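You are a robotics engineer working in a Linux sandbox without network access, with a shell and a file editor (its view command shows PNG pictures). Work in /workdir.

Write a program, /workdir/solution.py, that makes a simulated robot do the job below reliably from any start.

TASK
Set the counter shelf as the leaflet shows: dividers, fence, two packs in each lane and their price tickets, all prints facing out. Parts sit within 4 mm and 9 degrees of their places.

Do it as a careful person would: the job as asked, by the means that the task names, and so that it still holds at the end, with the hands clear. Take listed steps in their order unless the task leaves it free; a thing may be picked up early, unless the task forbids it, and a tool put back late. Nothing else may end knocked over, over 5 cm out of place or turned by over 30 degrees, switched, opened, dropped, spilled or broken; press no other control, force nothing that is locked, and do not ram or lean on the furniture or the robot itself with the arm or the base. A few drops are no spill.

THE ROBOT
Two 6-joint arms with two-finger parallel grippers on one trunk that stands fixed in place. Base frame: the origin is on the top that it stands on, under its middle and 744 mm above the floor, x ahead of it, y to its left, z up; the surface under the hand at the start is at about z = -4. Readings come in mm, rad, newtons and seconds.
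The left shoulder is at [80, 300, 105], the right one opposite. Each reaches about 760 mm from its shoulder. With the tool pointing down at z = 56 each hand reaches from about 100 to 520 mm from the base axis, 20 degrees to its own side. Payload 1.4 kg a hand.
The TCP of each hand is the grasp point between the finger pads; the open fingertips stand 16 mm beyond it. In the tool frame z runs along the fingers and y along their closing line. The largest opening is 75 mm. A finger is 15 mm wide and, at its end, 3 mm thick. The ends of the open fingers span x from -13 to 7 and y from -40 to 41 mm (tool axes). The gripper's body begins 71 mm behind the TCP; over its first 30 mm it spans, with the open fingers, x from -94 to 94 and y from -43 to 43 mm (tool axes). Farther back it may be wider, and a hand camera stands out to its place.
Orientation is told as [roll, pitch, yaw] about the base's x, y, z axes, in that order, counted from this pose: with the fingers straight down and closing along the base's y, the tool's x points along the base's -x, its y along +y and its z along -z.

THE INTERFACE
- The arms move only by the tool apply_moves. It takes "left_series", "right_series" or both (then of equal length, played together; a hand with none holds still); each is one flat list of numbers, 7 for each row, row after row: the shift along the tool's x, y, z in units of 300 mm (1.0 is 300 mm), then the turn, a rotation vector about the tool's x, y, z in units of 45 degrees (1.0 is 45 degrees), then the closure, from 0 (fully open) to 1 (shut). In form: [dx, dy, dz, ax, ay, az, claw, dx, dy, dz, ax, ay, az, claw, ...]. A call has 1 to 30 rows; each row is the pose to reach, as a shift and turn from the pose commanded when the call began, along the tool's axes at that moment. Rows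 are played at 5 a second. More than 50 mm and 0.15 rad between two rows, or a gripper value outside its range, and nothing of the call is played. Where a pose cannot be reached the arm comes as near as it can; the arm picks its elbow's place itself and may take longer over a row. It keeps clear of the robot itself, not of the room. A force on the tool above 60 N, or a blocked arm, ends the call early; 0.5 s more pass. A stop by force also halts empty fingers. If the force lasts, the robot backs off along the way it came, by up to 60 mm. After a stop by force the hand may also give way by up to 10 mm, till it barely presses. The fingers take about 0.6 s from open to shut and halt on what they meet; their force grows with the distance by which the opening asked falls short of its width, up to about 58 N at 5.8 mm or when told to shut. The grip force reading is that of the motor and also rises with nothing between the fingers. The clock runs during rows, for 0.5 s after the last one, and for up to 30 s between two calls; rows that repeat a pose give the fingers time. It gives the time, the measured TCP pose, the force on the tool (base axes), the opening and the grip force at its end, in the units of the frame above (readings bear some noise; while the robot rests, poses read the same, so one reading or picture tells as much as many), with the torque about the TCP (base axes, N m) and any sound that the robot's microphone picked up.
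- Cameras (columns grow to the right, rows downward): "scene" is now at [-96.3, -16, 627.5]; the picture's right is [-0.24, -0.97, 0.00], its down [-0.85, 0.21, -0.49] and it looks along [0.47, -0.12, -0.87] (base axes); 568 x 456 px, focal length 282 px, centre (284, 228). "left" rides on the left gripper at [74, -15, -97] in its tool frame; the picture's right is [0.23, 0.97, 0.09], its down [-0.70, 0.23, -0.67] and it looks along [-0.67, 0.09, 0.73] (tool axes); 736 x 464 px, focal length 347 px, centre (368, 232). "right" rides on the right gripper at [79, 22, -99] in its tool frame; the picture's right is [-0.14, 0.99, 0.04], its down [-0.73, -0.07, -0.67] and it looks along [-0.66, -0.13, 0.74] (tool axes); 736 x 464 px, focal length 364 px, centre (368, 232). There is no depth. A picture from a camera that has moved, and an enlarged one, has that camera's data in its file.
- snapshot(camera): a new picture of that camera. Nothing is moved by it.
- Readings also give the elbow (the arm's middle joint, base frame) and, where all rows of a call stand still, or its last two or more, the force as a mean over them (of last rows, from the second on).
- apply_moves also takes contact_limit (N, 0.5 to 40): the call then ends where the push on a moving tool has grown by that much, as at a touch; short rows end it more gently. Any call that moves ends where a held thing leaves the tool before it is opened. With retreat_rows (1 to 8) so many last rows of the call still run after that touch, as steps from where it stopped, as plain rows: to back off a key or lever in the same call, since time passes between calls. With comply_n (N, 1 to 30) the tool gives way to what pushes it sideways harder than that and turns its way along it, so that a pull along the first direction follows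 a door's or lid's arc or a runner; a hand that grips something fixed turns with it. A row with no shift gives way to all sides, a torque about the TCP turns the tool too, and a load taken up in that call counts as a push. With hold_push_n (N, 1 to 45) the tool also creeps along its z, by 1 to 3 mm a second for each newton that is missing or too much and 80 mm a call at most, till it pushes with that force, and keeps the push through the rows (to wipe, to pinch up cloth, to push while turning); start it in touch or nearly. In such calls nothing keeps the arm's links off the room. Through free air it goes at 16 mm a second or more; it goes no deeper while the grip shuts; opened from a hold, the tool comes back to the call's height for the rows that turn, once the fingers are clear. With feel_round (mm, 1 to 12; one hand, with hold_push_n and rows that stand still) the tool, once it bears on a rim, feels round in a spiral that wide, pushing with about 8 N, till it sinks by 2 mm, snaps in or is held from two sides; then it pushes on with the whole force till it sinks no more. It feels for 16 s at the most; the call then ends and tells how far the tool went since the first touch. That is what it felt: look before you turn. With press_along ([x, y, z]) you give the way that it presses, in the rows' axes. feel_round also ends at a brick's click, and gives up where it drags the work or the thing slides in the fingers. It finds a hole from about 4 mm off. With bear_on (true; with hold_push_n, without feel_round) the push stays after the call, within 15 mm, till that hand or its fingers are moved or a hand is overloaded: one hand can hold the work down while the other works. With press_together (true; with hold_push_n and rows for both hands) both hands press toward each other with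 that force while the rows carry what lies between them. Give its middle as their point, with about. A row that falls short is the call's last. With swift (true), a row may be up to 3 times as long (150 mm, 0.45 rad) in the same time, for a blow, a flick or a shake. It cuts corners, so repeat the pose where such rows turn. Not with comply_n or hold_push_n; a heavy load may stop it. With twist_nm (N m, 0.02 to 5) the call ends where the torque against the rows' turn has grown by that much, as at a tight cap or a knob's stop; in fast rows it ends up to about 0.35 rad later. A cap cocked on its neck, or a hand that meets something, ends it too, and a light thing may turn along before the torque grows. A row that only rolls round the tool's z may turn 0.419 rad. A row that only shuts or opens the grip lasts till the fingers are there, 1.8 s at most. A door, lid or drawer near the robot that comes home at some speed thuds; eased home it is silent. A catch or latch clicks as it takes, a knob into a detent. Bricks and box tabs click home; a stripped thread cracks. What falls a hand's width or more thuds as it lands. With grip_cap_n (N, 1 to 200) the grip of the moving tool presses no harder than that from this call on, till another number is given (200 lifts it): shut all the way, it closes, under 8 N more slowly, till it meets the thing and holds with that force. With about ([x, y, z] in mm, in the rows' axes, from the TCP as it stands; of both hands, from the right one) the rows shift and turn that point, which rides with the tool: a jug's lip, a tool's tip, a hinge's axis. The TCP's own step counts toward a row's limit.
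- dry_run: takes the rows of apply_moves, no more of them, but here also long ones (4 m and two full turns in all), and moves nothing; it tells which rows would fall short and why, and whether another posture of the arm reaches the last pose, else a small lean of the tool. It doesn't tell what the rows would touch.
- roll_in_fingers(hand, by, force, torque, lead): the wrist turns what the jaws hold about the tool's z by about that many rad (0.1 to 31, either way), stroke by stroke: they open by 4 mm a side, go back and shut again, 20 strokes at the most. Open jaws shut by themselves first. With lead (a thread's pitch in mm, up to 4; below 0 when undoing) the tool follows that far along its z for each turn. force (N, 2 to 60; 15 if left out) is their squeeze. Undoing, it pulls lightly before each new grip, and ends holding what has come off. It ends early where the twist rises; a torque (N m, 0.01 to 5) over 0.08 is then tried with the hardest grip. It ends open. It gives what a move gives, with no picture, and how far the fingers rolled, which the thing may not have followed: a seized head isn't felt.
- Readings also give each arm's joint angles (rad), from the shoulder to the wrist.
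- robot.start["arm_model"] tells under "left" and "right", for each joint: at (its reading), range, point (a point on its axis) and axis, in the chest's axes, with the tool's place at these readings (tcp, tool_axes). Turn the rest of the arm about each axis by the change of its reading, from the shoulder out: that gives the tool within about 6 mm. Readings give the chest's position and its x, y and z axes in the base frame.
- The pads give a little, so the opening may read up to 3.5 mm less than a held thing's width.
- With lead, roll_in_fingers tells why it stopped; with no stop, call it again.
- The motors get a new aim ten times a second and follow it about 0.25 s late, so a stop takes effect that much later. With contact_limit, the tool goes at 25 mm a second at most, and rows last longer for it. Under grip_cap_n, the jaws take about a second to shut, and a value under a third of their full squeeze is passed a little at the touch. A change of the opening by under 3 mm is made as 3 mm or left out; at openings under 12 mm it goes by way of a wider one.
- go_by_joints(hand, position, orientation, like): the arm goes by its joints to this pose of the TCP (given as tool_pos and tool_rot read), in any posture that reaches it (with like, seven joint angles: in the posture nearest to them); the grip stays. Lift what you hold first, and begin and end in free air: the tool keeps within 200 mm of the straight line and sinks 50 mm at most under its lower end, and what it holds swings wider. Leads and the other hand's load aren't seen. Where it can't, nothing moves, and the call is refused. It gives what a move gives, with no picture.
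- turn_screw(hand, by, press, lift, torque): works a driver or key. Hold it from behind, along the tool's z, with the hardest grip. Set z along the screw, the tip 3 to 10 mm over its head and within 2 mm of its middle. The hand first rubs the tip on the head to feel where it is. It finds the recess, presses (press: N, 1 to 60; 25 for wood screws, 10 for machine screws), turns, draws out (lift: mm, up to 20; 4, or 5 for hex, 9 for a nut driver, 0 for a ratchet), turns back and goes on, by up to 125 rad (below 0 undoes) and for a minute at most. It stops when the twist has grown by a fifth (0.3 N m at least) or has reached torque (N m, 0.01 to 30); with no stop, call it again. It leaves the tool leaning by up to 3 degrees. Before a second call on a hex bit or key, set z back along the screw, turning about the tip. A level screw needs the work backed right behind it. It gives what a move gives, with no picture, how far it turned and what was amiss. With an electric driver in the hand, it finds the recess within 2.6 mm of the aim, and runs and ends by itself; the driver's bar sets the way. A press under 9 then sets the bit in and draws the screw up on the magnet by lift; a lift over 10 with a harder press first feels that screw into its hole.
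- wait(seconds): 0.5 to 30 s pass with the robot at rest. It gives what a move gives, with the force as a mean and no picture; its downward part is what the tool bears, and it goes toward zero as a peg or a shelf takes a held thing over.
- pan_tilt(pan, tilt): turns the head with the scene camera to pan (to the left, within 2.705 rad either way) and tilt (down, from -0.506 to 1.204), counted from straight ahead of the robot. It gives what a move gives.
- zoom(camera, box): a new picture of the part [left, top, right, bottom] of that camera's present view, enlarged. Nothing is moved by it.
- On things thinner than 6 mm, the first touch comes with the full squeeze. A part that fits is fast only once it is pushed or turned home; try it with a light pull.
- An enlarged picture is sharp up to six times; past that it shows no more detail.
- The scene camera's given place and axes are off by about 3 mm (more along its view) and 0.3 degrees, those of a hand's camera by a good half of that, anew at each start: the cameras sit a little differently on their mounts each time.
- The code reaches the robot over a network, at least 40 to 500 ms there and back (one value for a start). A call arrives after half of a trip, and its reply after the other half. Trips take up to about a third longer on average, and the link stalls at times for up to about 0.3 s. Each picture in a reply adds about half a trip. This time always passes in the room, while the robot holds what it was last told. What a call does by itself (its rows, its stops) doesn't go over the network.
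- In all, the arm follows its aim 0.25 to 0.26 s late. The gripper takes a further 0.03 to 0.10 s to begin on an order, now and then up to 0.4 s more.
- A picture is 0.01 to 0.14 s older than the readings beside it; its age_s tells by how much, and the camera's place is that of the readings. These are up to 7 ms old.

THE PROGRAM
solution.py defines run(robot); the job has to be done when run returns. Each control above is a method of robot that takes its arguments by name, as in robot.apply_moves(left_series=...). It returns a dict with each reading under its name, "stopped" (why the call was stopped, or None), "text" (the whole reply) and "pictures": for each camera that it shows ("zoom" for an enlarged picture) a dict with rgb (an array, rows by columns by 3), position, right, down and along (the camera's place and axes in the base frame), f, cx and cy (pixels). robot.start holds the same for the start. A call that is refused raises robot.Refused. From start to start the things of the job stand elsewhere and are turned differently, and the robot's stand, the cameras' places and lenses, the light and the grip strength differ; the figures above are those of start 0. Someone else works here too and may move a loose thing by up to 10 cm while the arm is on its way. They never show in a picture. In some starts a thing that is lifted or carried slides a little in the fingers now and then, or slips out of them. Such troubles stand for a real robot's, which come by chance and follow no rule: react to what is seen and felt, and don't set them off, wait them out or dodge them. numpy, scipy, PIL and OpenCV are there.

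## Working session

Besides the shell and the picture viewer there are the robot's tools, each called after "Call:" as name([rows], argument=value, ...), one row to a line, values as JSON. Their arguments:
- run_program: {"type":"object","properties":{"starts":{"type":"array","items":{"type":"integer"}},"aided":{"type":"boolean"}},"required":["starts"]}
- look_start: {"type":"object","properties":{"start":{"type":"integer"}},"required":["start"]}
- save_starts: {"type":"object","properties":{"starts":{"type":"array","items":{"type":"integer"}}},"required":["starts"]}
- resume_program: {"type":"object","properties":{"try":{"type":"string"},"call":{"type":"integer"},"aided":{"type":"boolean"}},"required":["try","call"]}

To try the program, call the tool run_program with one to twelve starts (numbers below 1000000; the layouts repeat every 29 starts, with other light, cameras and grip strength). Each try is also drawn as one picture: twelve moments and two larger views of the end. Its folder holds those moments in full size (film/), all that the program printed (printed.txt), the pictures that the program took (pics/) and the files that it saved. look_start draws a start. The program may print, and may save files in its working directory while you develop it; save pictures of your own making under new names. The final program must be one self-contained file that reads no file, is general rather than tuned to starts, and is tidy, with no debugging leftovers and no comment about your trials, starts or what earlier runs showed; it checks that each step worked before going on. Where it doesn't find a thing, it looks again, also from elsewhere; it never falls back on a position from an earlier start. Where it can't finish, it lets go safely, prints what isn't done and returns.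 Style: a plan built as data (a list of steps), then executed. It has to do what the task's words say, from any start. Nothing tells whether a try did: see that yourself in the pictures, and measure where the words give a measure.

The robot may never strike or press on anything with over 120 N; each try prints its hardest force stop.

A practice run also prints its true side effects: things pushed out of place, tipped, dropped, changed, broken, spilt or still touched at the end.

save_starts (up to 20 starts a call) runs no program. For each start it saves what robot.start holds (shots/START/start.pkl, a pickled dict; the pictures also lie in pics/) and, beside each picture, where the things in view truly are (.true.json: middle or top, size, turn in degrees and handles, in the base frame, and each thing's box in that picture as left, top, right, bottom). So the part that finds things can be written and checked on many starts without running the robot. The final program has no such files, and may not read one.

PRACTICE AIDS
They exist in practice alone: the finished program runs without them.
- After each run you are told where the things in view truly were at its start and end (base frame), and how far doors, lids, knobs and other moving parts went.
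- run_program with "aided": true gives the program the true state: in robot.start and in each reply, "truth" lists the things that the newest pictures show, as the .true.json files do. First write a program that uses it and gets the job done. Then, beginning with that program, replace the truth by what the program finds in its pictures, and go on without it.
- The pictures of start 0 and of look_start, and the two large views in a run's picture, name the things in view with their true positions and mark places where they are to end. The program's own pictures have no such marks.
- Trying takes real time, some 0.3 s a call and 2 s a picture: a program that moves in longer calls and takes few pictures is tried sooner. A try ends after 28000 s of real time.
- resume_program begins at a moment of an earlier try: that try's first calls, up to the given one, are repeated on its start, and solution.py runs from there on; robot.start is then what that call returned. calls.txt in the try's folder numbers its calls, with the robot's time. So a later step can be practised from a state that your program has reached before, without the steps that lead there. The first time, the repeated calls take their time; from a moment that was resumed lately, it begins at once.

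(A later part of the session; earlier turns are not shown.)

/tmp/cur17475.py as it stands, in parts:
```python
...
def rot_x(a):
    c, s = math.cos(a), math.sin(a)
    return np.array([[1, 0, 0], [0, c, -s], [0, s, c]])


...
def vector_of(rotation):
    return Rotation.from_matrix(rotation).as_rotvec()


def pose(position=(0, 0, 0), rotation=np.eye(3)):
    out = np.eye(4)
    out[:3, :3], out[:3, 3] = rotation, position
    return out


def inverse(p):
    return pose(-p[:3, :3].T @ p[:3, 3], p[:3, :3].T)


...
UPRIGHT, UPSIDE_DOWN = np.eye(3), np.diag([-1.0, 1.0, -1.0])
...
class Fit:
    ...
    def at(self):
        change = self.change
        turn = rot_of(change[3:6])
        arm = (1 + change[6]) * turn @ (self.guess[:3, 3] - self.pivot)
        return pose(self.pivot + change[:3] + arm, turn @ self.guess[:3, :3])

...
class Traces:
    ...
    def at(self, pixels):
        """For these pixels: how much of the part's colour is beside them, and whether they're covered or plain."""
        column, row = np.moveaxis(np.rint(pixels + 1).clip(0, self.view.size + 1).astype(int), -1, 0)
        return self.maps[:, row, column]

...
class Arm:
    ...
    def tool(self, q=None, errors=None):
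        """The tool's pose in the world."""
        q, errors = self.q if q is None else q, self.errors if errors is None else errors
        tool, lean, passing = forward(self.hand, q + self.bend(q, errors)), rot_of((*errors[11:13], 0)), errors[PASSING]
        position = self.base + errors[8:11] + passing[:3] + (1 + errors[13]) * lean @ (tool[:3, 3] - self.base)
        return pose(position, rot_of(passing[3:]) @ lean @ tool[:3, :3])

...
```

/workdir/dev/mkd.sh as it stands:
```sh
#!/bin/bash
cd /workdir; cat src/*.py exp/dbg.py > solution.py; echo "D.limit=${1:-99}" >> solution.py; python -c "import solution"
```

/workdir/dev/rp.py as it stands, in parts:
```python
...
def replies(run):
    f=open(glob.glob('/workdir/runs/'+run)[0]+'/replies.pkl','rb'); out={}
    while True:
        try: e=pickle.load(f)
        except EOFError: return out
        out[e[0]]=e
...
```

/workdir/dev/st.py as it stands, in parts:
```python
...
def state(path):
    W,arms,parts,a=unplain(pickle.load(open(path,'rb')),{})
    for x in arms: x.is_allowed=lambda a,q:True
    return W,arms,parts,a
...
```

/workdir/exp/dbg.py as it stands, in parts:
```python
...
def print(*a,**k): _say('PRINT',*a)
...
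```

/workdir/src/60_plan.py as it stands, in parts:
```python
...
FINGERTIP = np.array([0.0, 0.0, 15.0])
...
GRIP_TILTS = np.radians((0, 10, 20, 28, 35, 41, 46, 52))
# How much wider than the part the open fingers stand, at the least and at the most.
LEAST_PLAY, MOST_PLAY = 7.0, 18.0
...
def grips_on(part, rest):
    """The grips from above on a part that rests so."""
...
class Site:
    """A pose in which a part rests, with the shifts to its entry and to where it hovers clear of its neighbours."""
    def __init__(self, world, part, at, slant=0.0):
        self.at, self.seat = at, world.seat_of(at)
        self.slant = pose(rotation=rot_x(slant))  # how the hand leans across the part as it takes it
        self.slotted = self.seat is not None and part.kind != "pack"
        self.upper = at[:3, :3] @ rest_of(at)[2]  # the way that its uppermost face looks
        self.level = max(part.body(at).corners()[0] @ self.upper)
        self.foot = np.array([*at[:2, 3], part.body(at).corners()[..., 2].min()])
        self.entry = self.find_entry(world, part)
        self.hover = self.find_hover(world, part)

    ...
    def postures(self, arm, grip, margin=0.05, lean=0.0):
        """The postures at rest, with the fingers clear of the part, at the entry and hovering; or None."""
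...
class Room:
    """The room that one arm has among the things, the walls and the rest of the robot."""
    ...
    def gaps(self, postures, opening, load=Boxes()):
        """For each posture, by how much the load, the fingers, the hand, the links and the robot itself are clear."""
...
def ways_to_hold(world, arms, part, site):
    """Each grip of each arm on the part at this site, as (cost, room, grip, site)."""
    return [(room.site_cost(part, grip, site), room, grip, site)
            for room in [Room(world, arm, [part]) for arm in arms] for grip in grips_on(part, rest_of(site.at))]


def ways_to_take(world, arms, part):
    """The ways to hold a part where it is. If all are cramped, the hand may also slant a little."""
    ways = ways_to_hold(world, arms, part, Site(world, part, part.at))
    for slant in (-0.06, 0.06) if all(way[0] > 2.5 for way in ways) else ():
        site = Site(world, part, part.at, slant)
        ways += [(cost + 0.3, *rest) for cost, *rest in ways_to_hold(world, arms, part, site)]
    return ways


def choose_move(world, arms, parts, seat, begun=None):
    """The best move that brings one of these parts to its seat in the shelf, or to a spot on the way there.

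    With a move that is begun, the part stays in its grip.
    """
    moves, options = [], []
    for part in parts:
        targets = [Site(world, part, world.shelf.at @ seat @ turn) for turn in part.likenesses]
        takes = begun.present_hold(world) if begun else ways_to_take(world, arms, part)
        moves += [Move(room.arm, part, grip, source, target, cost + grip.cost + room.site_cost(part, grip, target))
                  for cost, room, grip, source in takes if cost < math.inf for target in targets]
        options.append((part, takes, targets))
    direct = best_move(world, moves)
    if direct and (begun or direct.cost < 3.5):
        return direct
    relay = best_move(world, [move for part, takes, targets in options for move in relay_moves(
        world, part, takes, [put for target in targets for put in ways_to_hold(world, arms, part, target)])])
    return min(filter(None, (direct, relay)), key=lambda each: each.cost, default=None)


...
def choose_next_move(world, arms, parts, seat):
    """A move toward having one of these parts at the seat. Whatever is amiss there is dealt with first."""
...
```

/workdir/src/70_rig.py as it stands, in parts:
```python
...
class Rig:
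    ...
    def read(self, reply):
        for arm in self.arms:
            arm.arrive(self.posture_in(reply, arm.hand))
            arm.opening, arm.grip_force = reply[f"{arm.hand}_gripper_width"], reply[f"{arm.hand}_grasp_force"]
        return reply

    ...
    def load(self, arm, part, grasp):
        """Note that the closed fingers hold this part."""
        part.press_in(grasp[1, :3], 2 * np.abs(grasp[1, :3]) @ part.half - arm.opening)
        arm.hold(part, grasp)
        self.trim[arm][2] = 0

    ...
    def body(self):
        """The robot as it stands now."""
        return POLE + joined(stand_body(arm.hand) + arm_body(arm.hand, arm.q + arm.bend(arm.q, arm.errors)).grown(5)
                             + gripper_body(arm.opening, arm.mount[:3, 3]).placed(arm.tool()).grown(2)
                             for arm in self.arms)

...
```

```bash
cd /workdir && cat dev/ed.py && python3 - <<'E'
import sys; sys.path.insert(0,'dev')
p='src/60_plan.py'; s=open(p).read()
old=s[s.index('def ways_to_take'):s.index('def choose_move')]
new='''def ways_to_take(world, arms, part):
    """The ways to hold a part where it is. While all are cramped the hand may slant, most of all with a ticket."""
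    ways = ways_to_hold(world, arms, part, Site(world, part, part.at))
    for slant, cramped in SLANTS if part.kind == "ticket" else SLANTS[:1]:
        for side in (-1, 1) if all(way[0] > cramped for way in ways) else ():
            site = Site(world, part, part.at, side * slant)
            ways += [(cost + 5 * slant, *rest) for cost, *rest in ways_to_hold(world, arms, part, site)]
    return ways


'''
s=s.replace(old,new)
s=s.replace('''# How much wider than the part the open''','''# How far the hand may slant across a part, once all other ways to take it cost more than this.
SLANTS = ((0.06, 2.5), (0.12, 3.5), (0.17, 4.5))
# How much wider than the part the open''')
s=s.replace('''        self.slant = pose(rotation=rot_x(slant))  # how the hand leans across the part as it takes it
''','''        self.slant = pose(FINGERTIP, rot_x(slant)) @ pose(-FINGERTIP)  # how the hand leans across the part
''')
open(p,'w').write(s)
E
cat > dev/q2.py <<'E'
from st import *
for f in sys.argv[1:]:
    W,arms,parts,a=state('/workdir/runs/'+f)
    p=parts[0]; print(f,p,[(str(t),t.at[:2,3].round()) for t in W.loose])
    for x in arms: x.is_allowed=lambda a,q:Room(W,a).gaps([q],20)[0,4]>7
    for c,r,g,s in sorted(ways_to_take(W,arms,p),key=lambda w:w[0])[:6]:
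        Q=s.postures(r.arm,g); 
        if Q is None: continue
        gp=r.gaps(Q,g.width+LEAST_PLAY,p.body(inverse(g.tool))); gp[:3,0]=60
        print('  ',r.arm.hand,round(c,1),vector_of(s.slant[:3,:3])[0].round(2),gp.min(0).round(),g.tool[:3,3].round(),g.tool[:3,2].round(2),g.tool[:3,1].round())
    m=choose_next_move(W,arms,parts,a[0]); print(m and (m.arm.hand,m.cost,vector_of(m.source.slant[:3,:3])[0],m.target.at[:3,3]))
E
cd dev; ls ../runs/*start{58,87,88,89,75}/state* | head -40; python3 q2.py 068_start203/state252.pkl 068_start203/state300.pkl
```

```text
import glob
def F(f): return glob.glob(f'/workdir/src/{f}*')[0] if f[0].isdigit() else '/workdir/'+f
def sub(f,a,b,c=1):
    f=F(f); s=open(f).read(); assert a in s,(f,a); open(f,'w').write(s.replace(a,b,c))
def span(f,a,b,new):
    """replace from a up to (not including) b; b=None: to the end"""
    f=F(f); s=open(f).read(); i=s.index(a); j=len(s) if b is None else s.index(b,i+1); open(f,'w').write(s[:i]+new+s[j:])
../runs/042_start58/state216.pkl
../runs/042_start58/state217.pkl
../runs/042_start58/state218.pkl
../runs/042_start58/state219.pkl
../runs/042_start58/state220.pkl
../runs/043_start87/state223.pkl
../runs/043_start87/state224.pkl
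../runs/043_start87/state225.pkl
../runs/043_start87/state226.pkl
../runs/043_start87/state227.pkl
../runs/044_start75/state050.pkl
../runs/044_start75/state051.pkl
../runs/044_start75/state052.pkl
../runs/044_start75/state053.pkl
../runs/044_start75/state054.pkl
../runs/044_start75/state059.pkl
../runs/044_start75/state060.pkl
../runs/044_start75/state061.pkl
../runs/044_start75/state062.pkl
../runs/044_start75/state063.pkl
../runs/044_start75/state068.pkl
../runs/044_start75/state069.pkl
../runs/044_start75/state070.pkl
../runs/044_start75/state071.pkl
../runs/044_start75/state072.pkl
../runs/044_start75/state077.pkl
../runs/044_start75/state078.pkl
../runs/044_start75/state079.pkl
../runs/044_start75/state080.pkl
../runs/044_start75/state081.pkl
../runs/044_start75/state096.pkl
../runs/044_start75/state097.pkl
../runs/044_start75/state098.pkl
../runs/044_start75/state099.pkl
../runs/044_start75/state100.pkl
../runs/056_start58/state220.pkl
../runs/056_start58/state221.pkl
../runs/056_start58/state222.pkl
../runs/056_start58/state223.pkl
../runs/056_start58/state224.pkl
068_start203/state252.pkl yellow ticket [('orange ticket', array([ 180., -324.])), ('yellow ticket', array([ 151., -314.])), ('blue ticket', array([ 129., -395.]))]
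   right 4.7 -0.17 [25. 10.  1. 52.  9.] [11.  0. 19.] [-0.17  0.   -0.98] [ 0. -1.  0.]
   right 4.7 -0.17 [25.  9.  1. 52.  9.] [11.  0. 16.] [-0.17  0.   -0.98] [ 0. -1.  0.]
   right 4.8 -0.17 [25.  7.  1. 33.  7.] [ 1.  0. 19.] [-0.17  0.   -0.98] [ 0. -1.  0.]
   right 4.8 -0.17 [25.  5.  1. 33.  7.] [ 1.  0. 16.] [-0.17  0.   -0.98] [ 0. -1.  0.]
('right', np.float64(5.678051446159351), np.float64(-0.17000000000000004), array([ 339.36, -106.95,   27.19]))
068_start203/state300.pkl yellow ticket [('yellow ticket', array([ 151., -314.]))]
   right 4.7 -0.17 [25. 10.  1. 51.  9.] [11.  0. 19.] [-0.17  0.   -0.98] [ 0. -1.  0.]
   right 4.7 -0.17 [25. 10.  1. 51.  9.] [11.  0. 16.] [-0.17  0.   -0.98] [ 0. -1.  0.]
('right', np.float64(5.857377284267843), np.float64(-0.17000000000000004), array([ 339.24, -106.85,   27.19]))
```

```bash
cd /workdir/dev && grep -n "Q_LOW\s*=\|Q_HIGH\s*=\|Q_LOW, Q_HIGH =" ../src/*.py; cat > q3.py <<'E'
from st import *
for f in sys.argv[1:]:
    W,arms,parts,a=state('/workdir/runs/'+f)
    p=parts[0]; print(f,p,[(str(t),t.at[:2,3].round()) for t in W.loose], arms[1].errors[:11].round(3))
    for sl in (0,-.06,-.12,-.17,-.25,.06,.12,.17,.25):
      s=Site(W,p,p.at,sl)
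      for arm in arms:
        r=Room(W,arm,[p]); o=[]
        for g in grips_on(p,UPRIGHT):
            Q=s.postures(arm,g)
            if Q is None: continue
            gp=r.gaps(Q,g.width+LEAST_PLAY,p.body(inverse(g.tool))); gp[:3,0]=60
            o.append((min(gp.min()+7,gp[:,4].min()),gp.min(0).round(),g.tool[:3,3].round(),g.tool[:3,2].round(2),g.tool[:3,1].round(),Q[0]))
        for e in sorted(o,key=lambda e:-e[0])[:1]: print('  ',sl,arm.hand,*e[1:])
E
python3 q3.py 068_start203/state300.pkl 056_start58/state220.pkl 2>&1 | cut -c1-200
```

```text
../src/10_kin.py:13:Q_LOW = np.array([-2.583, -1.536, 0.42, -1.536, -1.536, -2.059])
../src/10_kin.py:14:Q_HIGH = np.array([2.583, 2.059, 3.054, 1.536, 1.536, 2.059])
068_start203/state300.pkl yellow ticket [('yellow ticket', array([ 151., -314.]))] [-0.01 -0.   -0.    0.02  0.02 -0.04  0.   -0.    8.69 -3.89 -2.02]
   0 left [ 18.  -3. -12.  19.  -8.] [-16.   0.  13.] [ 0.79  0.   -0.62] [0. 1. 0.] [-1.38  0.74  1.39  0.07 -0.27 -0.11]
   0 right [18.  1. 10. 17.  0.] [15.  0. 15.] [-0.66  0.   -0.75] [0. 1. 0.] [-1.21  0.09  2.52  1.18  0.29 -0.35]
   -0.06 left [ 20.  -7. -17.  15. -12.] [-16.   0.  13.] [ 0.79  0.   -0.62] [0. 1. 0.] [-1.4   0.73  1.42  0.04 -0.2  -0.09]
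   -0.06 right [20. -7.  8. -3. -1.] [16.  0. 14.] [-0.72  0.   -0.69] [0. 1. 0.] [-1.28  0.18  2.52  1.17  0.33 -0.27]
   -0.12 left [ 21. -11. -22.  16. -13.] [-16.   0.  13.] [ 0.79  0.   -0.62] [0. 1. 0.] [-1.42  0.72  1.44  0.02 -0.12 -0.08]
   -0.12 right [25. 10. -3. 50.  4.] [11.  0. 19.] [-0.17  0.   -0.98] [ 0. -1.  0.] [-0.07 -0.63  2.6   1.28  0.16  1.57]
   -0.17 left [ 20. -15. -26.  17. -16.] [-16.   0.  13.] [ 0.79  0.   -0.62] [0. 1. 0.] [-1.44  0.71  1.45  0.   -0.06 -0.07]
   -0.17 right [25. 10.  1. 51.  9.] [11.  0. 19.] [-0.17  0.   -0.98] [ 0. -1.  0.] [-0.07 -0.56  2.58  1.28  0.16  1.58]
   -0.25 left [ 18. -21. -33.  16. -20.] [-16.   0.  13.] [ 0.79  0.   -0.62] [0. 1. 0.] [-1.47  0.71  1.47 -0.02  0.04 -0.05]
   -0.25 right [25. 10.  9. 51. 16.] [11.  0. 19.] [-0.17  0.   -0.98] [ 0. -1.  0.] [-0.07 -0.46  2.54  1.29  0.16  1.6 ]
   0.06 left [ 17.  -1. -17.  22.  -8.] [ 5.  0. 12.] [ 0.66  0.   -0.75] [0. 1. 0.] [-1.39  1.03  0.75  0.63 -0.28 -0.15]
   0.06 right [16. -0. 15. 16.  4.] [15.  0. 15.] [-0.66  0.   -0.75] [0. 1. 0.] [-1.15  0.11  2.5   1.19  0.27 -0.39]
   0.12 left [ 15.   5. -24.  34.   3.] [-16.   0.  13.] [ 0.79  0.   -0.62] [0. 1. 0.] [-1.34  0.78  1.32  0.14 -0.42 -0.15]
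   0.12 right [13.  3.  7. 55.  7.] [13.  0. 15.] [-0.34  0.   -0.94] [0. 1. 0.] [-0.93 -0.26  2.56  1.17  0.13 -0.69]
   0.17 left [ 14.   5. -26.  32.   8.] [-16.   0.  13.] [ 0.79  0.   -0.62] [0. 1. 0.] [-1.32  0.8   1.28  0.18 -0.48 -0.16]
   0.17 right [14.  3. 22. 35.  7.] [15.  0. 16.] [-0.57  0.   -0.82] [0. 1. 0.] [-1.02  0.04  2.48  1.2   0.2  -0.52]
   0.25 left [ 12.   3. -32.  26.  15.] [-16.   0.  10.] [ 0.79  0.   -0.62] [0. 1. 0.] [-1.3   0.85  1.21  0.23 -0.58 -0.2 ]
   0.25 right [13.  7.  9. 55. 12.] [11.  0. 19.] [-0.17  0.   -0.98] [0. 1. 0.] [-0.69 -0.3   2.52  1.21 -0.01 -0.95]
056_start58/state220.pkl yellow ticket [('orange ticket', array([ 174., -325.])), ('yellow ticket', array([ 146., -314.])), ('blue ticket', array([ 124., -397.]))] [-0.01 -0.   -0.01  0.02  0.02 -0.04
   0 left [ 19.  -5. -11.  15.  -8.] [-16.   0.  13.] [ 0.79  0.   -0.62] [0. 1. 0.] [-1.38  0.75  1.38  0.08 -0.27 -0.1 ]
   0 right [17.  2.  4. 55.  1.] [14.  0. 17.] [-0.47  0.   -0.88] [0. 1. 0.] [-1.12 -0.19  2.56  1.17  0.24 -0.48]
   -0.06 left [ 21.  -9. -15.  14. -14.] [-16.   0.  13.] [ 0.79  0.   -0.62] [0. 1. 0.] [-1.4   0.73  1.41  0.05 -0.19 -0.09]
   -0.06 right [21. -7. -6. -4.  0.] [16.  0. 14.] [-0.72  0.   -0.69] [0. 1. 0.] [-1.28  0.18  2.51  1.18  0.33 -0.26]
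   -0.12 left [ 22. -12. -20.  14. -15.] [-16.   0.  13.] [ 0.79  0.   -0.62] [0. 1. 0.] [-1.42  0.73  1.43  0.02 -0.12 -0.07]
   -0.12 right [26.  6. -3. 54.  5.] [11.  0. 19.] [-0.17  0.   -0.98] [ 0. -1.  0.] [-0.09 -0.63  2.59  1.28  0.16  1.59]
   -0.17 left [ 21. -16. -24.  14. -17.] [-16.   0.  13.] [ 0.79  0.   -0.62] [0. 1. 0.] [-1.44  0.72  1.44  0.01 -0.05 -0.06]
   -0.17 right [26.  6.  1. 54. 10.] [11.  0. 19.] [-0.17  0.   -0.98] [ 0. -1.  0.] [-0.09 -0.56  2.57  1.28  0.16  1.6 ]
   -0.25 left [ 19. -22. -31.  12. -21.] [-16.   0.  13.] [ 0.79  0.   -0.62] [0. 1. 0.] [-1.47  0.72  1.46 -0.02  0.05 -0.04]
   -0.25 right [26.  7.  8. 19. 15.] [-9.  0. 19.] [-0.17  0.   -0.98] [ 0. -1.  0.] [ 0.07 -0.45  2.54  1.26  0.2   1.47]
   0.06 left [ 18.  -3. -16.  21.  -6.] [-5.  0. 12.] [ 0.66  0.   -0.75] [0. 1. 0.] [-1.38  0.98  0.85  0.58 -0.28 -0.15]
   0.06 right [15.  3.  2. 55.  4.] [13.  0. 18.] [-0.34  0.   -0.94] [0. 1. 0.] [-0.99 -0.31  2.57  1.18  0.16 -0.63]
   0.12 left [ 16.   4. -24.  35.   3.] [-16.   0.  13.] [ 0.79  0.   -0.62] [0. 1. 0.] [-1.34  0.79  1.31  0.15 -0.42 -0.14]
   0.12 right [14.  4.  7. 55.  8.] [13.  0. 18.] [-0.34  0.   -0.94] [0. 1. 0.] [-0.93 -0.26  2.54  1.18  0.13 -0.68]
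   0.17 left [ 15.   6. -25.  34.   8.] [-16.   0.  13.] [ 0.79  0.   -0.62] [0. 1. 0.] [-1.32  0.81  1.27  0.18 -0.48 -0.16]
   0.17 right [15.  3. 18. 55.  9.] [14.  0. 17.] [-0.47  0.   -0.88] [0. 1. 0.] [-0.97 -0.08  2.5   1.2   0.16 -0.6 ]
   0.25 left [ 13.   4. -33.  30.  16.] [-16.   0.  10.] [ 0.79  0.   -0.62] [0. 1. 0.] [-1.3   0.85  1.2   0.24 -0.57 -0.19]
   0.25 right [14.  6.  9. 55. 14.] [11.  0. 19.] [-0.17  0.   -0.98] [0. 1. 0.] [-0.69 -0.3   2.51  1.21 -0.01 -0.94]
```

```bash
cd /workdir && cat exp/e40.py; cat > exp/e41.py <<'E'
_bp=build_plan
def build_plan(lanes): return [s for s in _bp(lanes) if s.kind=='ticket']
E
bash dev/mkd.sh; cat exp/e41.py >> solution.py; tail -5 solution.py; grep -n "MOVE" exp/dbg.py
```

```text
_bp=build_plan
def build_plan(lanes): return [s for s in _bp(lanes) if s.kind=='pack' and s.colour in('red','orange')]
D.most=800
def _judge(robot): D.truth=[]; robot.pan_tilt(pan=2.6,tilt=-.5)
    if D.truth:
        _judge(robot); robot.pan_tilt(pan=2.6,tilt=-.5)
D.limit=99
_bp=build_plan
def build_plan(lanes): return [s for s in _bp(lanes) if s.kind=='ticket']
106:    _say('MOVE',parts[0],m and (m.arm.hand,'shelf' if m.target.seat is not None else 'relay' if m.target.at[2,2]>.9 else 'roll',round(float(m.cost),1),m.source and m.source.at[:2,3].round().tolist(),m.target.at[:2,3].round().tolist(),'z',m.grip.tool[:3,2].round(2).tolist(),'y',m.grip.tool[:3,1].round().tolist()))
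```

Call:
run_program(starts=[203,58,87,116,88], aided=true)

```text
start 203: the program ran to its end; ended at 1733 s after 2286 calls; force stops 0; side effects: none; picture: runs/069_start203/film.png
truly, at the start (base frame, mm): counter shelf middle [297.0, -155.0, 56.0], turned 176.0 degrees; shelf divider middle [192.0, 202.0, 23.0], turned -93.0 degrees; shelf divider middle [203.0, 166.0, 23.0], turned -94.0 degrees; shelf divider middle [196.0, 133.0, 23.0], turned -89.0 degrees; front fence middle [140.0, -96.0, 17.0], turned -94.0 degrees; tape pack middle [251.0, -270.0, 33.0], turned 116.0 degrees; tape pack middle [66.0, 111.0, 33.0], turned 29.0 degrees; crayon box middle [-25.0, -228.0, 40.0], turned 33.0 degrees; crayon box middle [410.0, -415.0, 40.0], turned 101.0 degrees; yellow price ticket middle [147.0, -311.0, 17.0], turned -98.0 degrees; chalk box middle [231.0, 269.0, 36.0], turned -44.0 degrees; chalk box middle [66.0, -142.0, 36.0], turned 41.0 degrees; glue stick pack middle [293.0, 123.0, 38.0], turned 116.0 degrees; glue stick pack middle [198.0, -506.0, 38.0], turned 161.0 degrees; orange price ticket middle [176.0, -322.0, 17.0], turned 86.0 degrees; tester sign middle [433.0, 383.0, 53.0], turned -94.0 degrees
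truly, at the end (base frame, mm): counter shelf middle [297.0, -155.0, 56.0], turned 176.0 degrees; shelf divider middle [196.0, 133.0, 23.0], turned -89.0 degrees; front fence middle [140.0, -96.0, 17.0], turned -94.0 degrees; tape pack middle [332.0, -461.0, 33.0], turned 120.0 degrees; red price ticket middle [396.0, -106.0, 27.0], turned 177.0 degrees; crayon box middle [410.0, -415.0, 40.0], turned 101.0 degrees; yellow price ticket middle [147.0, -311.0, 17.0], turned -98.0 degrees; chalk box middle [66.0, -142.0, 36.0], turned 41.0 degrees; blue price ticket middle [269.0, -98.0, 27.0], turned 176.0 degrees; glue stick pack middle [293.0, 123.0, 38.0], turned 116.0 degrees; glue stick pack middle [247.0, 1.0, 38.0], turned -30.0 degrees; orange price ticket middle [204.0, -94.0, 27.0], turned 177.0 degrees
cpu 134 calls 2282
judge 2 ['yellow ticket ([170.8, 221.7, -9.1], 86.0, 0)', 'orange ticket None']

start 58: the program ran to its end; ended at 855 s after 2064 calls; force stops 0; side effects: none; picture: runs/069_start58/film.png
truly, at the start (base frame, mm): counter shelf middle [297.0, -155.0, 56.0], turned 176.0 degrees; shelf divider middle [192.0, 202.0, 23.0], turned -93.0 degrees; shelf divider middle [203.0, 166.0, 23.0], turned -94.0 degrees; shelf divider middle [196.0, 133.0, 23.0], turned -89.0 degrees; front fence middle [140.0, -96.0, 17.0], turned -94.0 degrees; tape pack middle [251.0, -270.0, 33.0], turned 116.0 degrees; tape pack middle [66.0, 111.0, 33.0], turned 29.0 degrees; crayon box middle [-25.0, -228.0, 40.0], turned 33.0 degrees; crayon box middle [410.0, -415.0, 40.0], turned 101.0 degrees; yellow price ticket middle [147.0, -311.0, 17.0], turned -98.0 degrees; chalk box middle [231.0, 269.0, 36.0], turned -44.0 degrees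; chalk box middle [66.0, -142.0, 36.0], turned 41.0 degrees; glue stick pack middle [293.0, 123.0, 38.0], turned 116.0 degrees; glue stick pack middle [198.0, -506.0, 38.0], turned 161.0 degrees; orange price ticket middle [176.0, -322.0, 17.0], turned 86.0 degrees; tester sign middle [433.0, 383.0, 53.0], turned -94.0 degrees
truly, at the end (base frame, mm): counter shelf middle [297.0, -155.0, 56.0], turned 176.0 degrees; shelf divider middle [192.0, 202.0, 23.0], turned -93.0 degrees; shelf divider middle [203.0, 166.0, 23.0], turned -94.0 degrees; shelf divider middle [196.0, 133.0, 23.0], turned -89.0 degrees; front fence middle [140.0, -96.0, 17.0], turned -94.0 degrees; tape pack middle [321.0, -492.0, 33.0], turned 151.0 degrees; tape pack middle [66.0, 111.0, 33.0], turned 29.0 degrees; red price ticket middle [397.0, -106.0, 27.0], turned 177.0 degrees; crayon box middle [410.0, -415.0, 40.0], turned 101.0 degrees; yellow price ticket middle [147.0, -311.0, 17.0], turned -98.0 degrees; chalk box middle [231.0, 269.0, 36.0], turned -44.0 degrees; chalk box middle [66.0, -142.0, 36.0], turned 41.0 degrees; blue price ticket middle [268.0, -98.0, 27.0], turned 177.0 degrees; glue stick pack middle [254.0, 3.0, 38.0], turned -29.0 degrees; orange price ticket middle [204.0, -94.0, 27.0], turned 177.0 degrees
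cpu 124 calls 2060
judge 2 ['yellow ticket ([170.8, 221.7, -9.1], 86.0, 0)', 'orange ticket None']

start 87: the program ran to its end; ended at 584 s after 1317 calls; force stops 0; side effects: none; picture: runs/069_start87/film.png
truly, at the start (base frame, mm): counter shelf middle [297.0, -155.0, 56.0], turned 176.0 degrees; shelf divider middle [192.0, 202.0, 23.0], turned -93.0 degrees; shelf divider middle [203.0, 166.0, 23.0], turned -94.0 degrees; shelf divider middle [196.0, 133.0, 23.0], turned -89.0 degrees; front fence middle [140.0, -96.0, 17.0], turned -94.0 degrees; tape pack middle [251.0, -270.0, 33.0], turned 116.0 degrees; tape pack middle [66.0, 111.0, 33.0], turned 29.0 degrees; crayon box middle [-25.0, -228.0, 40.0], turned 33.0 degrees; crayon box middle [410.0, -415.0, 40.0], turned 101.0 degrees; yellow price ticket middle [147.0, -311.0, 17.0], turned -98.0 degrees; chalk box middle [231.0, 269.0, 36.0], turned -44.0 degrees; chalk box middle [66.0, -142.0, 36.0], turned 41.0 degrees; glue stick pack middle [293.0, 123.0, 38.0], turned 116.0 degrees; glue stick pack middle [198.0, -506.0, 38.0], turned 161.0 degrees; orange price ticket middle [176.0, -322.0, 17.0], turned 86.0 degrees; tester sign middle [433.0, 383.0, 53.0], turned -94.0 degrees
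truly, at the end (base frame, mm): counter shelf middle [297.0, -155.0, 56.0], turned 176.0 degrees; front fence middle [140.0, -96.0, 17.0], turned -94.0 degrees; tape pack middle [261.0, -1.0, 33.0], turned 179.0 degrees; red price ticket middle [397.0, -106.0, 27.0], turned 176.0 degrees; crayon box middle [410.0, -415.0, 40.0], turned 101.0 degrees; yellow price ticket middle [147.0, -311.0, 17.0], turned -98.0 degrees; chalk box middle [66.0, -142.0, 36.0], turned 41.0 degrees; blue price ticket middle [269.0, -98.0, 27.0], turned 176.0 degrees; glue stick pack middle [198.0, -506.0, 38.0], turned 161.0 degrees; orange price ticket middle [204.0, -94.0, 27.0], turned 176.0 degrees
cpu 104 calls 1313
judge 2 ['yellow ticket ([170.8, 221.7, -9.1], 86.0, 0)', 'orange ticket None']

start 116: the program ran to its end; ended at 1250 s after 2033 calls; force stops 0; side effects: none; picture: runs/069_start116/film.png
truly, at the start (base frame, mm): counter shelf middle [297.0, -155.0, 56.0], turned 176.0 degrees; shelf divider middle [192.0, 202.0, 23.0], turned -93.0 degrees; shelf divider middle [203.0, 166.0, 23.0], turned -94.0 degrees; shelf divider middle [196.0, 133.0, 23.0], turned -89.0 degrees; front fence middle [140.0, -96.0, 17.0], turned -94.0 degrees; tape pack middle [251.0, -270.0, 33.0], turned 116.0 degrees; tape pack middle [66.0, 111.0, 33.0], turned 29.0 degrees; crayon box middle [-25.0, -228.0, 40.0], turned 33.0 degrees; crayon box middle [410.0, -415.0, 40.0], turned 101.0 degrees; yellow price ticket middle [147.0, -311.0, 17.0], turned -98.0 degrees; chalk box middle [231.0, 269.0, 36.0], turned -44.0 degrees; chalk box middle [66.0, -142.0, 36.0], turned 41.0 degrees; glue stick pack middle [293.0, 123.0, 38.0], turned 116.0 degrees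; glue stick pack middle [198.0, -506.0, 38.0], turned 161.0 degrees; orange price ticket middle [176.0, -322.0, 17.0], turned 86.0 degrees; tester sign middle [433.0, 383.0, 53.0], turned -94.0 degrees
truly, at the end (base frame, mm): counter shelf middle [297.0, -155.0, 56.0], turned 176.0 degrees; shelf divider middle [203.0, 166.0, 23.0], turned -94.0 degrees; shelf divider middle [196.0, 133.0, 23.0], turned -89.0 degrees; front fence middle [140.0, -96.0, 17.0], turned -94.0 degrees; tape pack middle [319.0, -479.0, 33.0], turned 150.0 degrees; red price ticket middle [396.0, -106.0, 27.0], turned 176.0 degrees; crayon box middle [410.0, -415.0, 40.0], turned 101.0 degrees; yellow price ticket middle [147.0, -311.0, 17.0], turned -98.0 degrees; blue price ticket middle [268.0, -98.0, 27.0], turned 176.0 degrees; glue stick pack middle [293.0, 123.0, 38.0], turned 116.0 degrees; glue stick pack middle [253.0, -2.0, 38.0], turned -120.0 degrees; orange price ticket middle [204.0, -94.0, 27.0], turned 176.0 degrees
cpu 176 calls 2029
judge 2 ['yellow ticket ([170.8, 221.7, -9.1], 86.0, 0)', 'orange ticket None']

start 88: the program ran to its end; ended at 351 s after 226 calls; force stops 0; side effects: none; picture: runs/069_start88/film.png
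truly, at the start (base frame, mm): counter shelf middle [345.0, -63.0, 66.0], turned 129.0 degrees; shelf divider middle [191.0, 231.0, 30.0], turned -84.0 degrees; shelf divider middle [205.0, 202.0, 30.0], turned -87.0 degrees; shelf divider middle [202.0, 162.0, 30.0], turned -91.0 degrees; front fence middle [189.0, -67.0, 24.0], turned -84.0 degrees; tape pack middle [243.0, -467.0, 40.0], turned -40.0 degrees; tape pack middle [346.0, -390.0, 40.0], turned 125.0 degrees; red price ticket middle [267.0, -279.0, 24.0], turned 96.0 degrees; crayon box middle [260.0, 356.0, 48.0], turned -76.0 degrees; crayon box middle [393.0, 164.0, 48.0], turned -61.0 degrees; yellow price ticket middle [229.0, -277.0, 24.0], turned -70.0 degrees; chalk box middle [456.0, -416.0, 44.0], turned 70.0 degrees; chalk box middle [295.0, 192.0, 44.0], turned 162.0 degrees; blue price ticket middle [256.0, -372.0, 24.0], turned 98.0 degrees; glue stick pack middle [410.0, 266.0, 46.0], turned 112.0 degrees; glue stick pack middle [484.0, -248.0, 46.0], turned -80.0 degrees
truly, at the end (base frame, mm): counter shelf middle [345.0, -63.0, 66.0], turned 129.0 degrees; shelf divider middle [202.0, 162.0, 30.0], turned -91.0 degrees; front fence middle [189.0, -67.0, 24.0], turned -84.0 degrees; tape pack middle [346.0, -390.0, 40.0], turned 125.0 degrees; red price ticket middle [459.0, -107.0, 34.0], turned 129.0 degrees; crayon box middle [393.0, 164.0, 48.0], turned -61.0 degrees; yellow price ticket middle [415.0, -53.0, 34.0], turned 129.0 degrees; chalk box middle [456.0, -416.0, 44.0], turned 70.0 degrees; chalk box middle [295.0, 192.0, 44.0], turned 162.0 degrees; blue price ticket middle [371.0, 2.0, 34.0], turned 129.0 degrees; glue stick pack middle [410.0, 266.0, 46.0],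 turned 112.0 degrees; glue stick pack middle [484.0, -248.0, 46.0], turned -80.0 degrees; orange price ticket middle [326.0, 57.0, 34.0], turned 129.0 degrees
cpu 45 calls 222
judge 3 ['orange ticket None']
```

```bash
cd /workdir && for s in 203 58 87 116; do echo == $s; grep "MOVE\|PRINT" runs/069_start$s/log.txt | cut -c1-170 | awk '{k=$0; sub(/^ *[0-9]+ c[0-9]+/,"",k); if(!(k in S)){S[k]=1; print}}'; done; python3 - <<'E'
import pickle,collections
f=open('/workdir/runs/069_start87/replies.pkl','rb'); C=collections.Counter()
while True:
    try: r=pickle.load(f)
    except EOFError: break
    if r[1]=='dry_run' and r[0]>1200: C[r[3]['text'][:260]]+=1
for t,n in C.most_common(30): print(n,t)
E
ls runs/069_start87/state*
```

```text
== 203
   166 c166 MOVE red ticket ('right', 'relay', 6.7, [174.0, -399.0], [256.0, 0.0], 'z', [0.17, 0.0, -0.98], 'y', [0.0, 1.0, 0.0])
   280 c204 MOVE red ticket ('right', 'shelf', 0.4, [257.0, -0.0], [404.0, -109.0], 'z', [-0.34, 0.0, -0.94], 'y', [0.0, -1.0, 0.0])
   373 c274 MOVE yellow ticket ('right', 'relay', 11.8, [151.0, -314.0], [256.0, 0.0], 'z', [-0.34, 0.0, -0.94], 'y', [0.0, 1.0, 0.0])
   398 c280 PRINT Setback: the right arm: it fell short.
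   403 c310 MOVE yellow ticket ('right', 'relay', 2.4, [257.0, -273.0], [336.0, -464.0], 'z', [0.17, 0.0, -0.98], 'y', [0.0, -1.0, 0.0])
   494 c373 MOVE yellow ticket None
   494 c373 PRINT Setback: no way is found to bring the yellow ticket to its place.
   494 c613 MOVE blue ticket ('right', 'relay', 2.4, [201.0, -508.0], [256.0, 0.0], 'z', [0.0, 0.34, -0.94], 'y', [-1.0, 0.0, 0.0])
   716 c860 MOVE blue ticket None
   716 c860 PRINT Setback: no way is found to bring the blue ticket to its place.
   716 c1711 MOVE orange ticket ('right', 'shelf', 1.9, [180.0, -325.0], [211.0, -95.0], 'z', [0.47, 0.0, -0.88], 'y', [0.0, -1.0, 0.0])
  1266 c1764 MOVE yellow ticket ('right', 'relay', 13.1, [151.0, -313.0], [272.0, -416.0], 'z', [-0.47, 0.0, -0.88], 'y', [0.0, 1.0, 0.0])
  1307 c1797 MOVE yellow ticket ('right', 'relay', 14.3, [151.0, -313.0], [272.0, -416.0], 'z', [-0.47, 0.0, -0.88], 'y', [0.0, 1.0, 0.0])
  1338 c1827 MOVE yellow ticket ('right', 'relay', 15.7, [151.0, -313.0], [272.0, -416.0], 'z', [-0.47, 0.0, -0.88], 'y', [0.0, 1.0, 0.0])
  1361 c1851 MOVE yellow ticket ('right', 'relay', 17.2, [151.0, -313.0], [272.0, -416.0], 'z', [-0.47, 0.0, -0.88], 'y', [0.0, 1.0, 0.0])
  1390 c1877 MOVE yellow ticket ('right', 'relay', 18.7, [151.0, -314.0], [272.0, -416.0], 'z', [-0.47, 0.0, -0.88], 'y', [0.0, 1.0, 0.0])
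  1413 c1962 MOVE blue ticket ('right', 'shelf', 2.1, [128.0, -396.0], [275.0, -100.0], 'z', [0.17, 0.0, -0.98], 'y', [0.0, -1.0, 0.0])
  1518 c2052 MOVE yellow ticket ('right', 'relay', 19.8, [151.0, -314.0], [272.0, -416.0], 'z', [-0.47, 0.0, -0.88], 'y', [0.0, 1.0, 0.0])
  1566 c2123 MOVE yellow ticket ('right', 'relay', 21.3, [151.0, -314.0], [272.0, -416.0], 'z', [-0.47, 0.0, -0.88], 'y', [0.0, 1.0, 0.0])
  1607 c2170 MOVE yellow ticket ('right', 'relay', 23.6, [151.0, -314.0], [288.0, -416.0], 'z', [-0.57, 0.0, -0.82], 'y', [0.0, 1.0, 0.0])
  1639 c2216 MOVE yellow ticket ('right', 'relay', 25.2, [151.0, -314.0], [288.0, -416.0], 'z', [-0.57, 0.0, -0.82], 'y', [0.0, 1.0, 0.0])
  1667 c2263 MOVE yellow ticket ('right', 'relay', 26.6, [151.0, -313.0], [288.0, -416.0], 'z', [-0.57, 0.0, -0.82], 'y', [0.0, 1.0, 0.0])
  1728 c2282 PRINT Not done: yellow ticket (tickets).
== 58
   115 c101 MOVE red ticket ('right', 'relay', 7.4, [169.0, -400.0], [256.0, 0.0], 'z', [0.0, 0.0, -1.0], 'y', [0.0, 1.0, 0.0])
   175 c136 MOVE red ticket ('right', 'shelf', 0.4, [256.0, -0.0], [396.0, -111.0], 'z', [-0.34, 0.0, -0.94], 'y', [0.0, -1.0, 0.0])
   228 c231 MOVE yellow ticket ('right', 'shelf', 5.0, [146.0, -315.0], [332.0, -107.0], 'z', [-0.17, 0.0, -0.98], 'y', [0.0, -1.0, 0.0])
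   249 c243 PRINT Setback: the right arm: it fell short.
   254 c276 MOVE yellow ticket ('right', 'relay', 3.2, [250.0, -274.0], [320.0, -496.0], 'z', [0.0, 0.0, -1.0], 'y', [0.0, -1.0, 0.0])
   332 c348 MOVE yellow ticket None
   332 c348 PRINT Setback: no way is found to bring the yellow ticket to its place.
   332 c596 MOVE blue ticket ('right', 'relay', 2.4, [195.0, -509.0], [256.0, 0.0], 'z', [0.0, 0.34, -0.94], 'y', [-1.0, 0.0, 0.0])
   439 c832 MOVE blue ticket None
   439 c832 PRINT Setback: no way is found to bring the blue ticket to its place.
   439 c1671 MOVE orange ticket ('right', 'shelf', 2.6, [175.0, -325.0], [205.0, -98.0], 'z', [0.34, 0.0, -0.94], 'y', [0.0, -1.0, 0.0])
   637 c1726 MOVE yellow ticket ('right', 'relay', 12.7, [146.0, -314.0], [304.0, -416.0], 'z', [-0.47, 0.0, -0.88], 'y', [0.0, 1.0, 0.0])
   659 c1758 MOVE yellow ticket ('right', 'relay', 14.0, [146.0, -314.0], [304.0, -416.0], 'z', [-0.47, 0.0, -0.88], 'y', [0.0, 1.0, 0.0])
   676 c1783 MOVE yellow ticket ('right', 'relay', 15.6, [146.0, -314.0], [304.0, -416.0], 'z', [-0.47, 0.0, -0.88], 'y', [0.0, 1.0, 0.0])
   686 c1805 MOVE yellow ticket ('right', 'relay', 17.1, [146.0, -314.0], [304.0, -416.0], 'z', [-0.47, 0.0, -0.88], 'y', [0.0, 1.0, 0.0])
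   695 c1828 MOVE yellow ticket ('right', 'relay', 18.8, [146.0, -314.0], [304.0, -416.0], 'z', [-0.47, 0.0, -0.88], 'y', [0.0, 1.0, 0.0])
   707 c1897 MOVE blue ticket ('right', 'shelf', 2.4, [124.0, -396.0], [269.0, -102.0], 'z', [0.17, 0.0, -0.98], 'y', [0.0, -1.0, 0.0])
   779 c1956 MOVE yellow ticket ('right', 'relay', 19.5, [146.0, -314.0], [304.0, -416.0], 'z', [-0.57, 0.0, -0.82], 'y', [0.0, 1.0, 0.0])
   800 c1984 MOVE yellow ticket ('right', 'relay', 20.9, [146.0, -314.0], [304.0, -416.0], 'z', [-0.57, 0.0, -0.82], 'y', [0.0, 1.0, 0.0])
   806 c2005 MOVE yellow ticket ('right', 'relay', 22.4, [146.0, -314.0], [304.0, -416.0], 'z', [-0.57, 0.0, -0.82], 'y', [0.0, 1.0, 0.0])
   812 c2026 MOVE yellow ticket ('right', 'relay', 23.9, [146.0, -314.0], [304.0, -416.0], 'z', [-0.57, 0.0, -0.82], 'y', [0.0, 1.0, 0.0])
   819 c2047 MOVE yellow ticket ('right', 'relay', 25.4, [146.0, -314.0], [304.0, -416.0], 'z', [-0.57, 0.0, -0.82], 'y', [0.0, 1.0, 0.0])
   851 c2060 PRINT Not done: yellow ticket (tickets).
== 87
   109 c159 MOVE red ticket ('right', 'relay', 6.7, [167.0, -399.0], [256.0, 0.0], 'z', [0.17, 0.0, -0.98], 'y', [0.0, 1.0, 0.0])
   171 c194 MOVE red ticket ('right', 'shelf', 0.4, [256.0, 1.0], [394.0, -106.0], 'z', [-0.34, 0.0, -0.94], 'y', [0.0, -1.0, 0.0])
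   225 c293 MOVE yellow ticket ('right', 'shelf', 4.8, [143.0, -314.0], [330.0, -102.0], 'z', [-0.17, 0.0, -0.98], 'y', [0.0, -1.0, 0.0])
   244 c303 PRINT Setback: the right arm: it fell short.
   244 c342 MOVE yellow ticket ('right', 'relay', 2.6, [248.0, -272.0], [256.0, 0.0], 'z', [0.17, 0.0, -0.98], 'y', [0.0, -1.0, 0.0])
   318 c419 MOVE yellow ticket None
   318 c419 PRINT Setback: no way is found to bring the yellow ticket to its place.
   318 c694 MOVE blue ticket ('right', 'shelf', 3.1, [120.0, -396.0], [265.0, -97.0], 'z', [0.0, 0.0, -1.0], 'y', [0.0, -1.0, 0.0])
   396 c869 MOVE orange ticket ('right', 'shelf', 1.6, [172.0, -324.0], [201.0, -94.0], 'z', [0.17, 0.0, -0.98], 'y', [0.0, -1.0, 0.0])
   470 c978 MOVE yellow ticket ('right', 'shelf', 6.3, [143.0, -313.0], [330.0, -102.0], 'z', [-0.17, 0.0, -0.98], 'y', [0.0, -1.0, 0.0])
   581 c1313 PRINT Not done: yellow ticket (tickets).
== 116
   134 c167 MOVE red ticket ('right', 'relay', 7.4, [170.0, -397.0], [256.0, 0.0], 'z', [0.0, 0.0, -1.0], 'y', [0.0, 1.0, 0.0])
   218 c202 MOVE red ticket ('right', 'shelf', 0.4, [257.0, 1.0], [398.0, -107.0], 'z', [-0.34, 0.0, -0.94], 'y', [0.0, -1.0, 0.0])
   277 c298 MOVE yellow ticket ('right', 'shelf', 5.3, [147.0, -312.0], [334.0, -102.0], 'z', [-0.17, 0.0, -0.98], 'y', [0.0, -1.0, 0.0])
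   300 c304 PRINT Setback: the yellow ticket is not where it was.
   386 c357 MOVE yellow ticket ('right', 'relay', 13.3, [147.0, -311.0], [256.0, 0.0], 'z', [-0.34, 0.0, -0.94], 'y', [0.0, 1.0, 0.0])
   404 c363 PRINT Setback: the right arm: it fell short.
   433 c429 MOVE yellow ticket ('right', 'relay', 2.5, [252.0, -270.0], [320.0, -480.0], 'z', [0.17, 0.0, -0.98], 'y', [0.0, -1.0, 0.0])
   570 c539 MOVE yellow ticket None
   570 c539 PRINT Setback: no way is found to bring the yellow ticket to its place.
   606 c757 MOVE blue ticket ('right', 'shelf', 4.0, [126.0, -394.0], [270.0, -98.0], 'z', [0.17, 0.0, -0.98], 'y', [0.0, -1.0, 0.0])
   674 c858 MOVE blue ticket ('right', 'shelf', 5.5, [126.0, -394.0], [270.0, -98.0], 'z', [0.17, 0.0, -0.98], 'y', [0.0, -1.0, 0.0])
   703 c1027 MOVE blue ticket ('right', 'relay', 2.7, [198.0, -507.0], [256.0, 0.0], 'z', [-0.17, 0.0, -0.98], 'y', [0.0, -1.0, 0.0])
   826 c1221 MOVE blue ticket ('right', 'shelf', 6.2, [126.0, -394.0], [270.0, -98.0], 'z', [0.17, 0.0, -0.98], 'y', [0.0, -1.0, 0.0])
   919 c1412 MOVE orange ticket ('right', 'shelf', 1.7, [176.0, -322.0], [206.0, -94.0], 'z', [0.17, 0.0, -0.98], 'y', [0.0, -1.0, 0.0])
  1246 c2029 PRINT Not done: yellow ticket (tickets).
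13 right hand would fall short: row 9, 10, 11 (row 9: the arm would meet the robot's body; short by 13.0 mm and 0.017 rad; no clear posture reaches the last pose from here; it does with the tool turned by [0.017, 0.244, 0.087] rad about the base axes)
12 right hand would fall short: row 9, 10, 11 (row 9: the arm would meet the robot's body; short by 7.0 mm and 0.0 rad; no clear posture reaches the last pose from here; it does with the tool turned by [-0.175, 0.192, 0.052] rad about the base axes)
12 right hand would fall short: row 9, 10, 11 (row 9: the arm would meet the robot's body; short by 7.0 mm and 0.017 rad; no clear posture reaches the last pose from here; it does with the tool turned by [-0.175, 0.175, 0.087] rad about the base axes)
6 right hand would fall short: row 9, 10, 11 (row 9: the arm would meet the robot's body; short by 11.0 mm and 0.017 rad; no clear posture reaches the last pose from here; it does with the tool turned by [0.017, 0.244, 0.087] rad about the base axes)
6 right hand would fall short: row 9, 10, 11 (row 9: the arm would meet the robot's body; short by 7.0 mm and 0.017 rad; no clear posture reaches the last pose from here; it does with the tool turned by [0.017, 0.244, 0.087] rad about the base axes)
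6 right hand would fall short: row 9, 10, 11 (row 9: the arm would meet the robot's body; short by 6.0 mm and 0.0 rad; no clear posture reaches the last pose from here; it does with the tool turned by [-0.262, 0.017, 0.035] rad about the base axes)
6 right hand would fall short: row 9, 10, 11 (row 9: the arm would meet the robot's body; short by 5.0 mm and 0.0 rad; no clear posture reaches the last pose from here; it does with the tool turned by [-0.175, 0.192, 0.052] rad about the base axes)
6 right hand would fall short: row 9, 10, 11 (row 9: the arm would meet the robot's body; short by 14.0 mm and 0.017 rad; no clear posture reaches the last pose from here; it does with the tool turned by [0.017, 0.262, 0.0] rad about the base axes)
6 right hand would fall short: row 9, 10, 11 (row 9: the arm would meet the robot's body; short by 9.0 mm and 0.017 rad; no clear posture reaches the last pose from here; it does with the tool turned by [0.017, 0.262, 0.035] rad about the base axes)
3 right hand would fall short: row 9, 10, 11 (row 9: the arm would meet the robot's body; short by 6.0 mm and 0.017 rad; no clear posture reaches the last pose from here; it does with the tool turned by [0.017, 0.244, 0.087] rad about the base axes)
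3 right hand would fall short: row 9, 10, 11 (row 9: the arm would meet the robot's body; short by 4.0 mm and 0.0 rad; no clear posture reaches the last pose from here; it does with the tool turned by [-0.262, 0.017, 0.035] rad about the base axes)
3 right hand would fall short: row 9, 10, 11 (row 9: the arm would meet the robot's body; short by 6.0 mm and 0.0 rad; no clear posture reaches the last pose from here; it does with the tool turned by [-0.175, 0.192, 0.035] rad about the base axes)
3 right hand would fall short: row 9, 10, 11 (row 9: the arm would meet the robot's body; short by 14.0 mm and 0.017 rad; no clear posture reaches the last pose from here; it does with the tool turned by [0.017, 0.262, 0.035] rad about the base axes)
3 right hand would fall short: row 9, 10, 11 (row 9: the arm would meet the robot's body; short by 12.0 mm and 0.017 rad; no clear posture reaches the last pose from here; it does with the tool turned by [0.017, 0.262, 0.035] rad about the base axes)
3 right hand would fall short: row 9, 10, 11 (row 9: the arm would meet the robot's body; short by 9.0 mm and 0.017 rad; no clear posture reaches the last pose from here; it does with the tool turned by [0.017, 0.244, 0.087] rad about the base axes)
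3 every row is in reach
3 right hand would fall short: row 10 (row 10: the arm would meet the robot's body; short by 4.0 mm and 0.0 rad; another posture of the arm reaches the last pose)
3 right hand would fall short: row 9, 10 (row 9: the arm would meet the robot's body; short by 3.0 mm and 0.0 rad; no clear posture reaches the last pose from here; it does with the tool turned by [0.017, 0.244, 0.087] rad about the base axes)
runs/069_start87/state044.pkl
runs/069_start87/state045.pkl
runs/069_start87/state046.pkl
runs/069_start87/state047.pkl
runs/069_start87/state076.pkl
runs/069_start87/state077.pkl
runs/069_start87/state078.pkl
runs/069_start87/state079.pkl
runs/069_start87/state084.pkl
runs/069_start87/state085.pkl
runs/069_start87/state086.pkl
runs/069_start87/state087.pkl
runs/069_start87/state088.pkl
```

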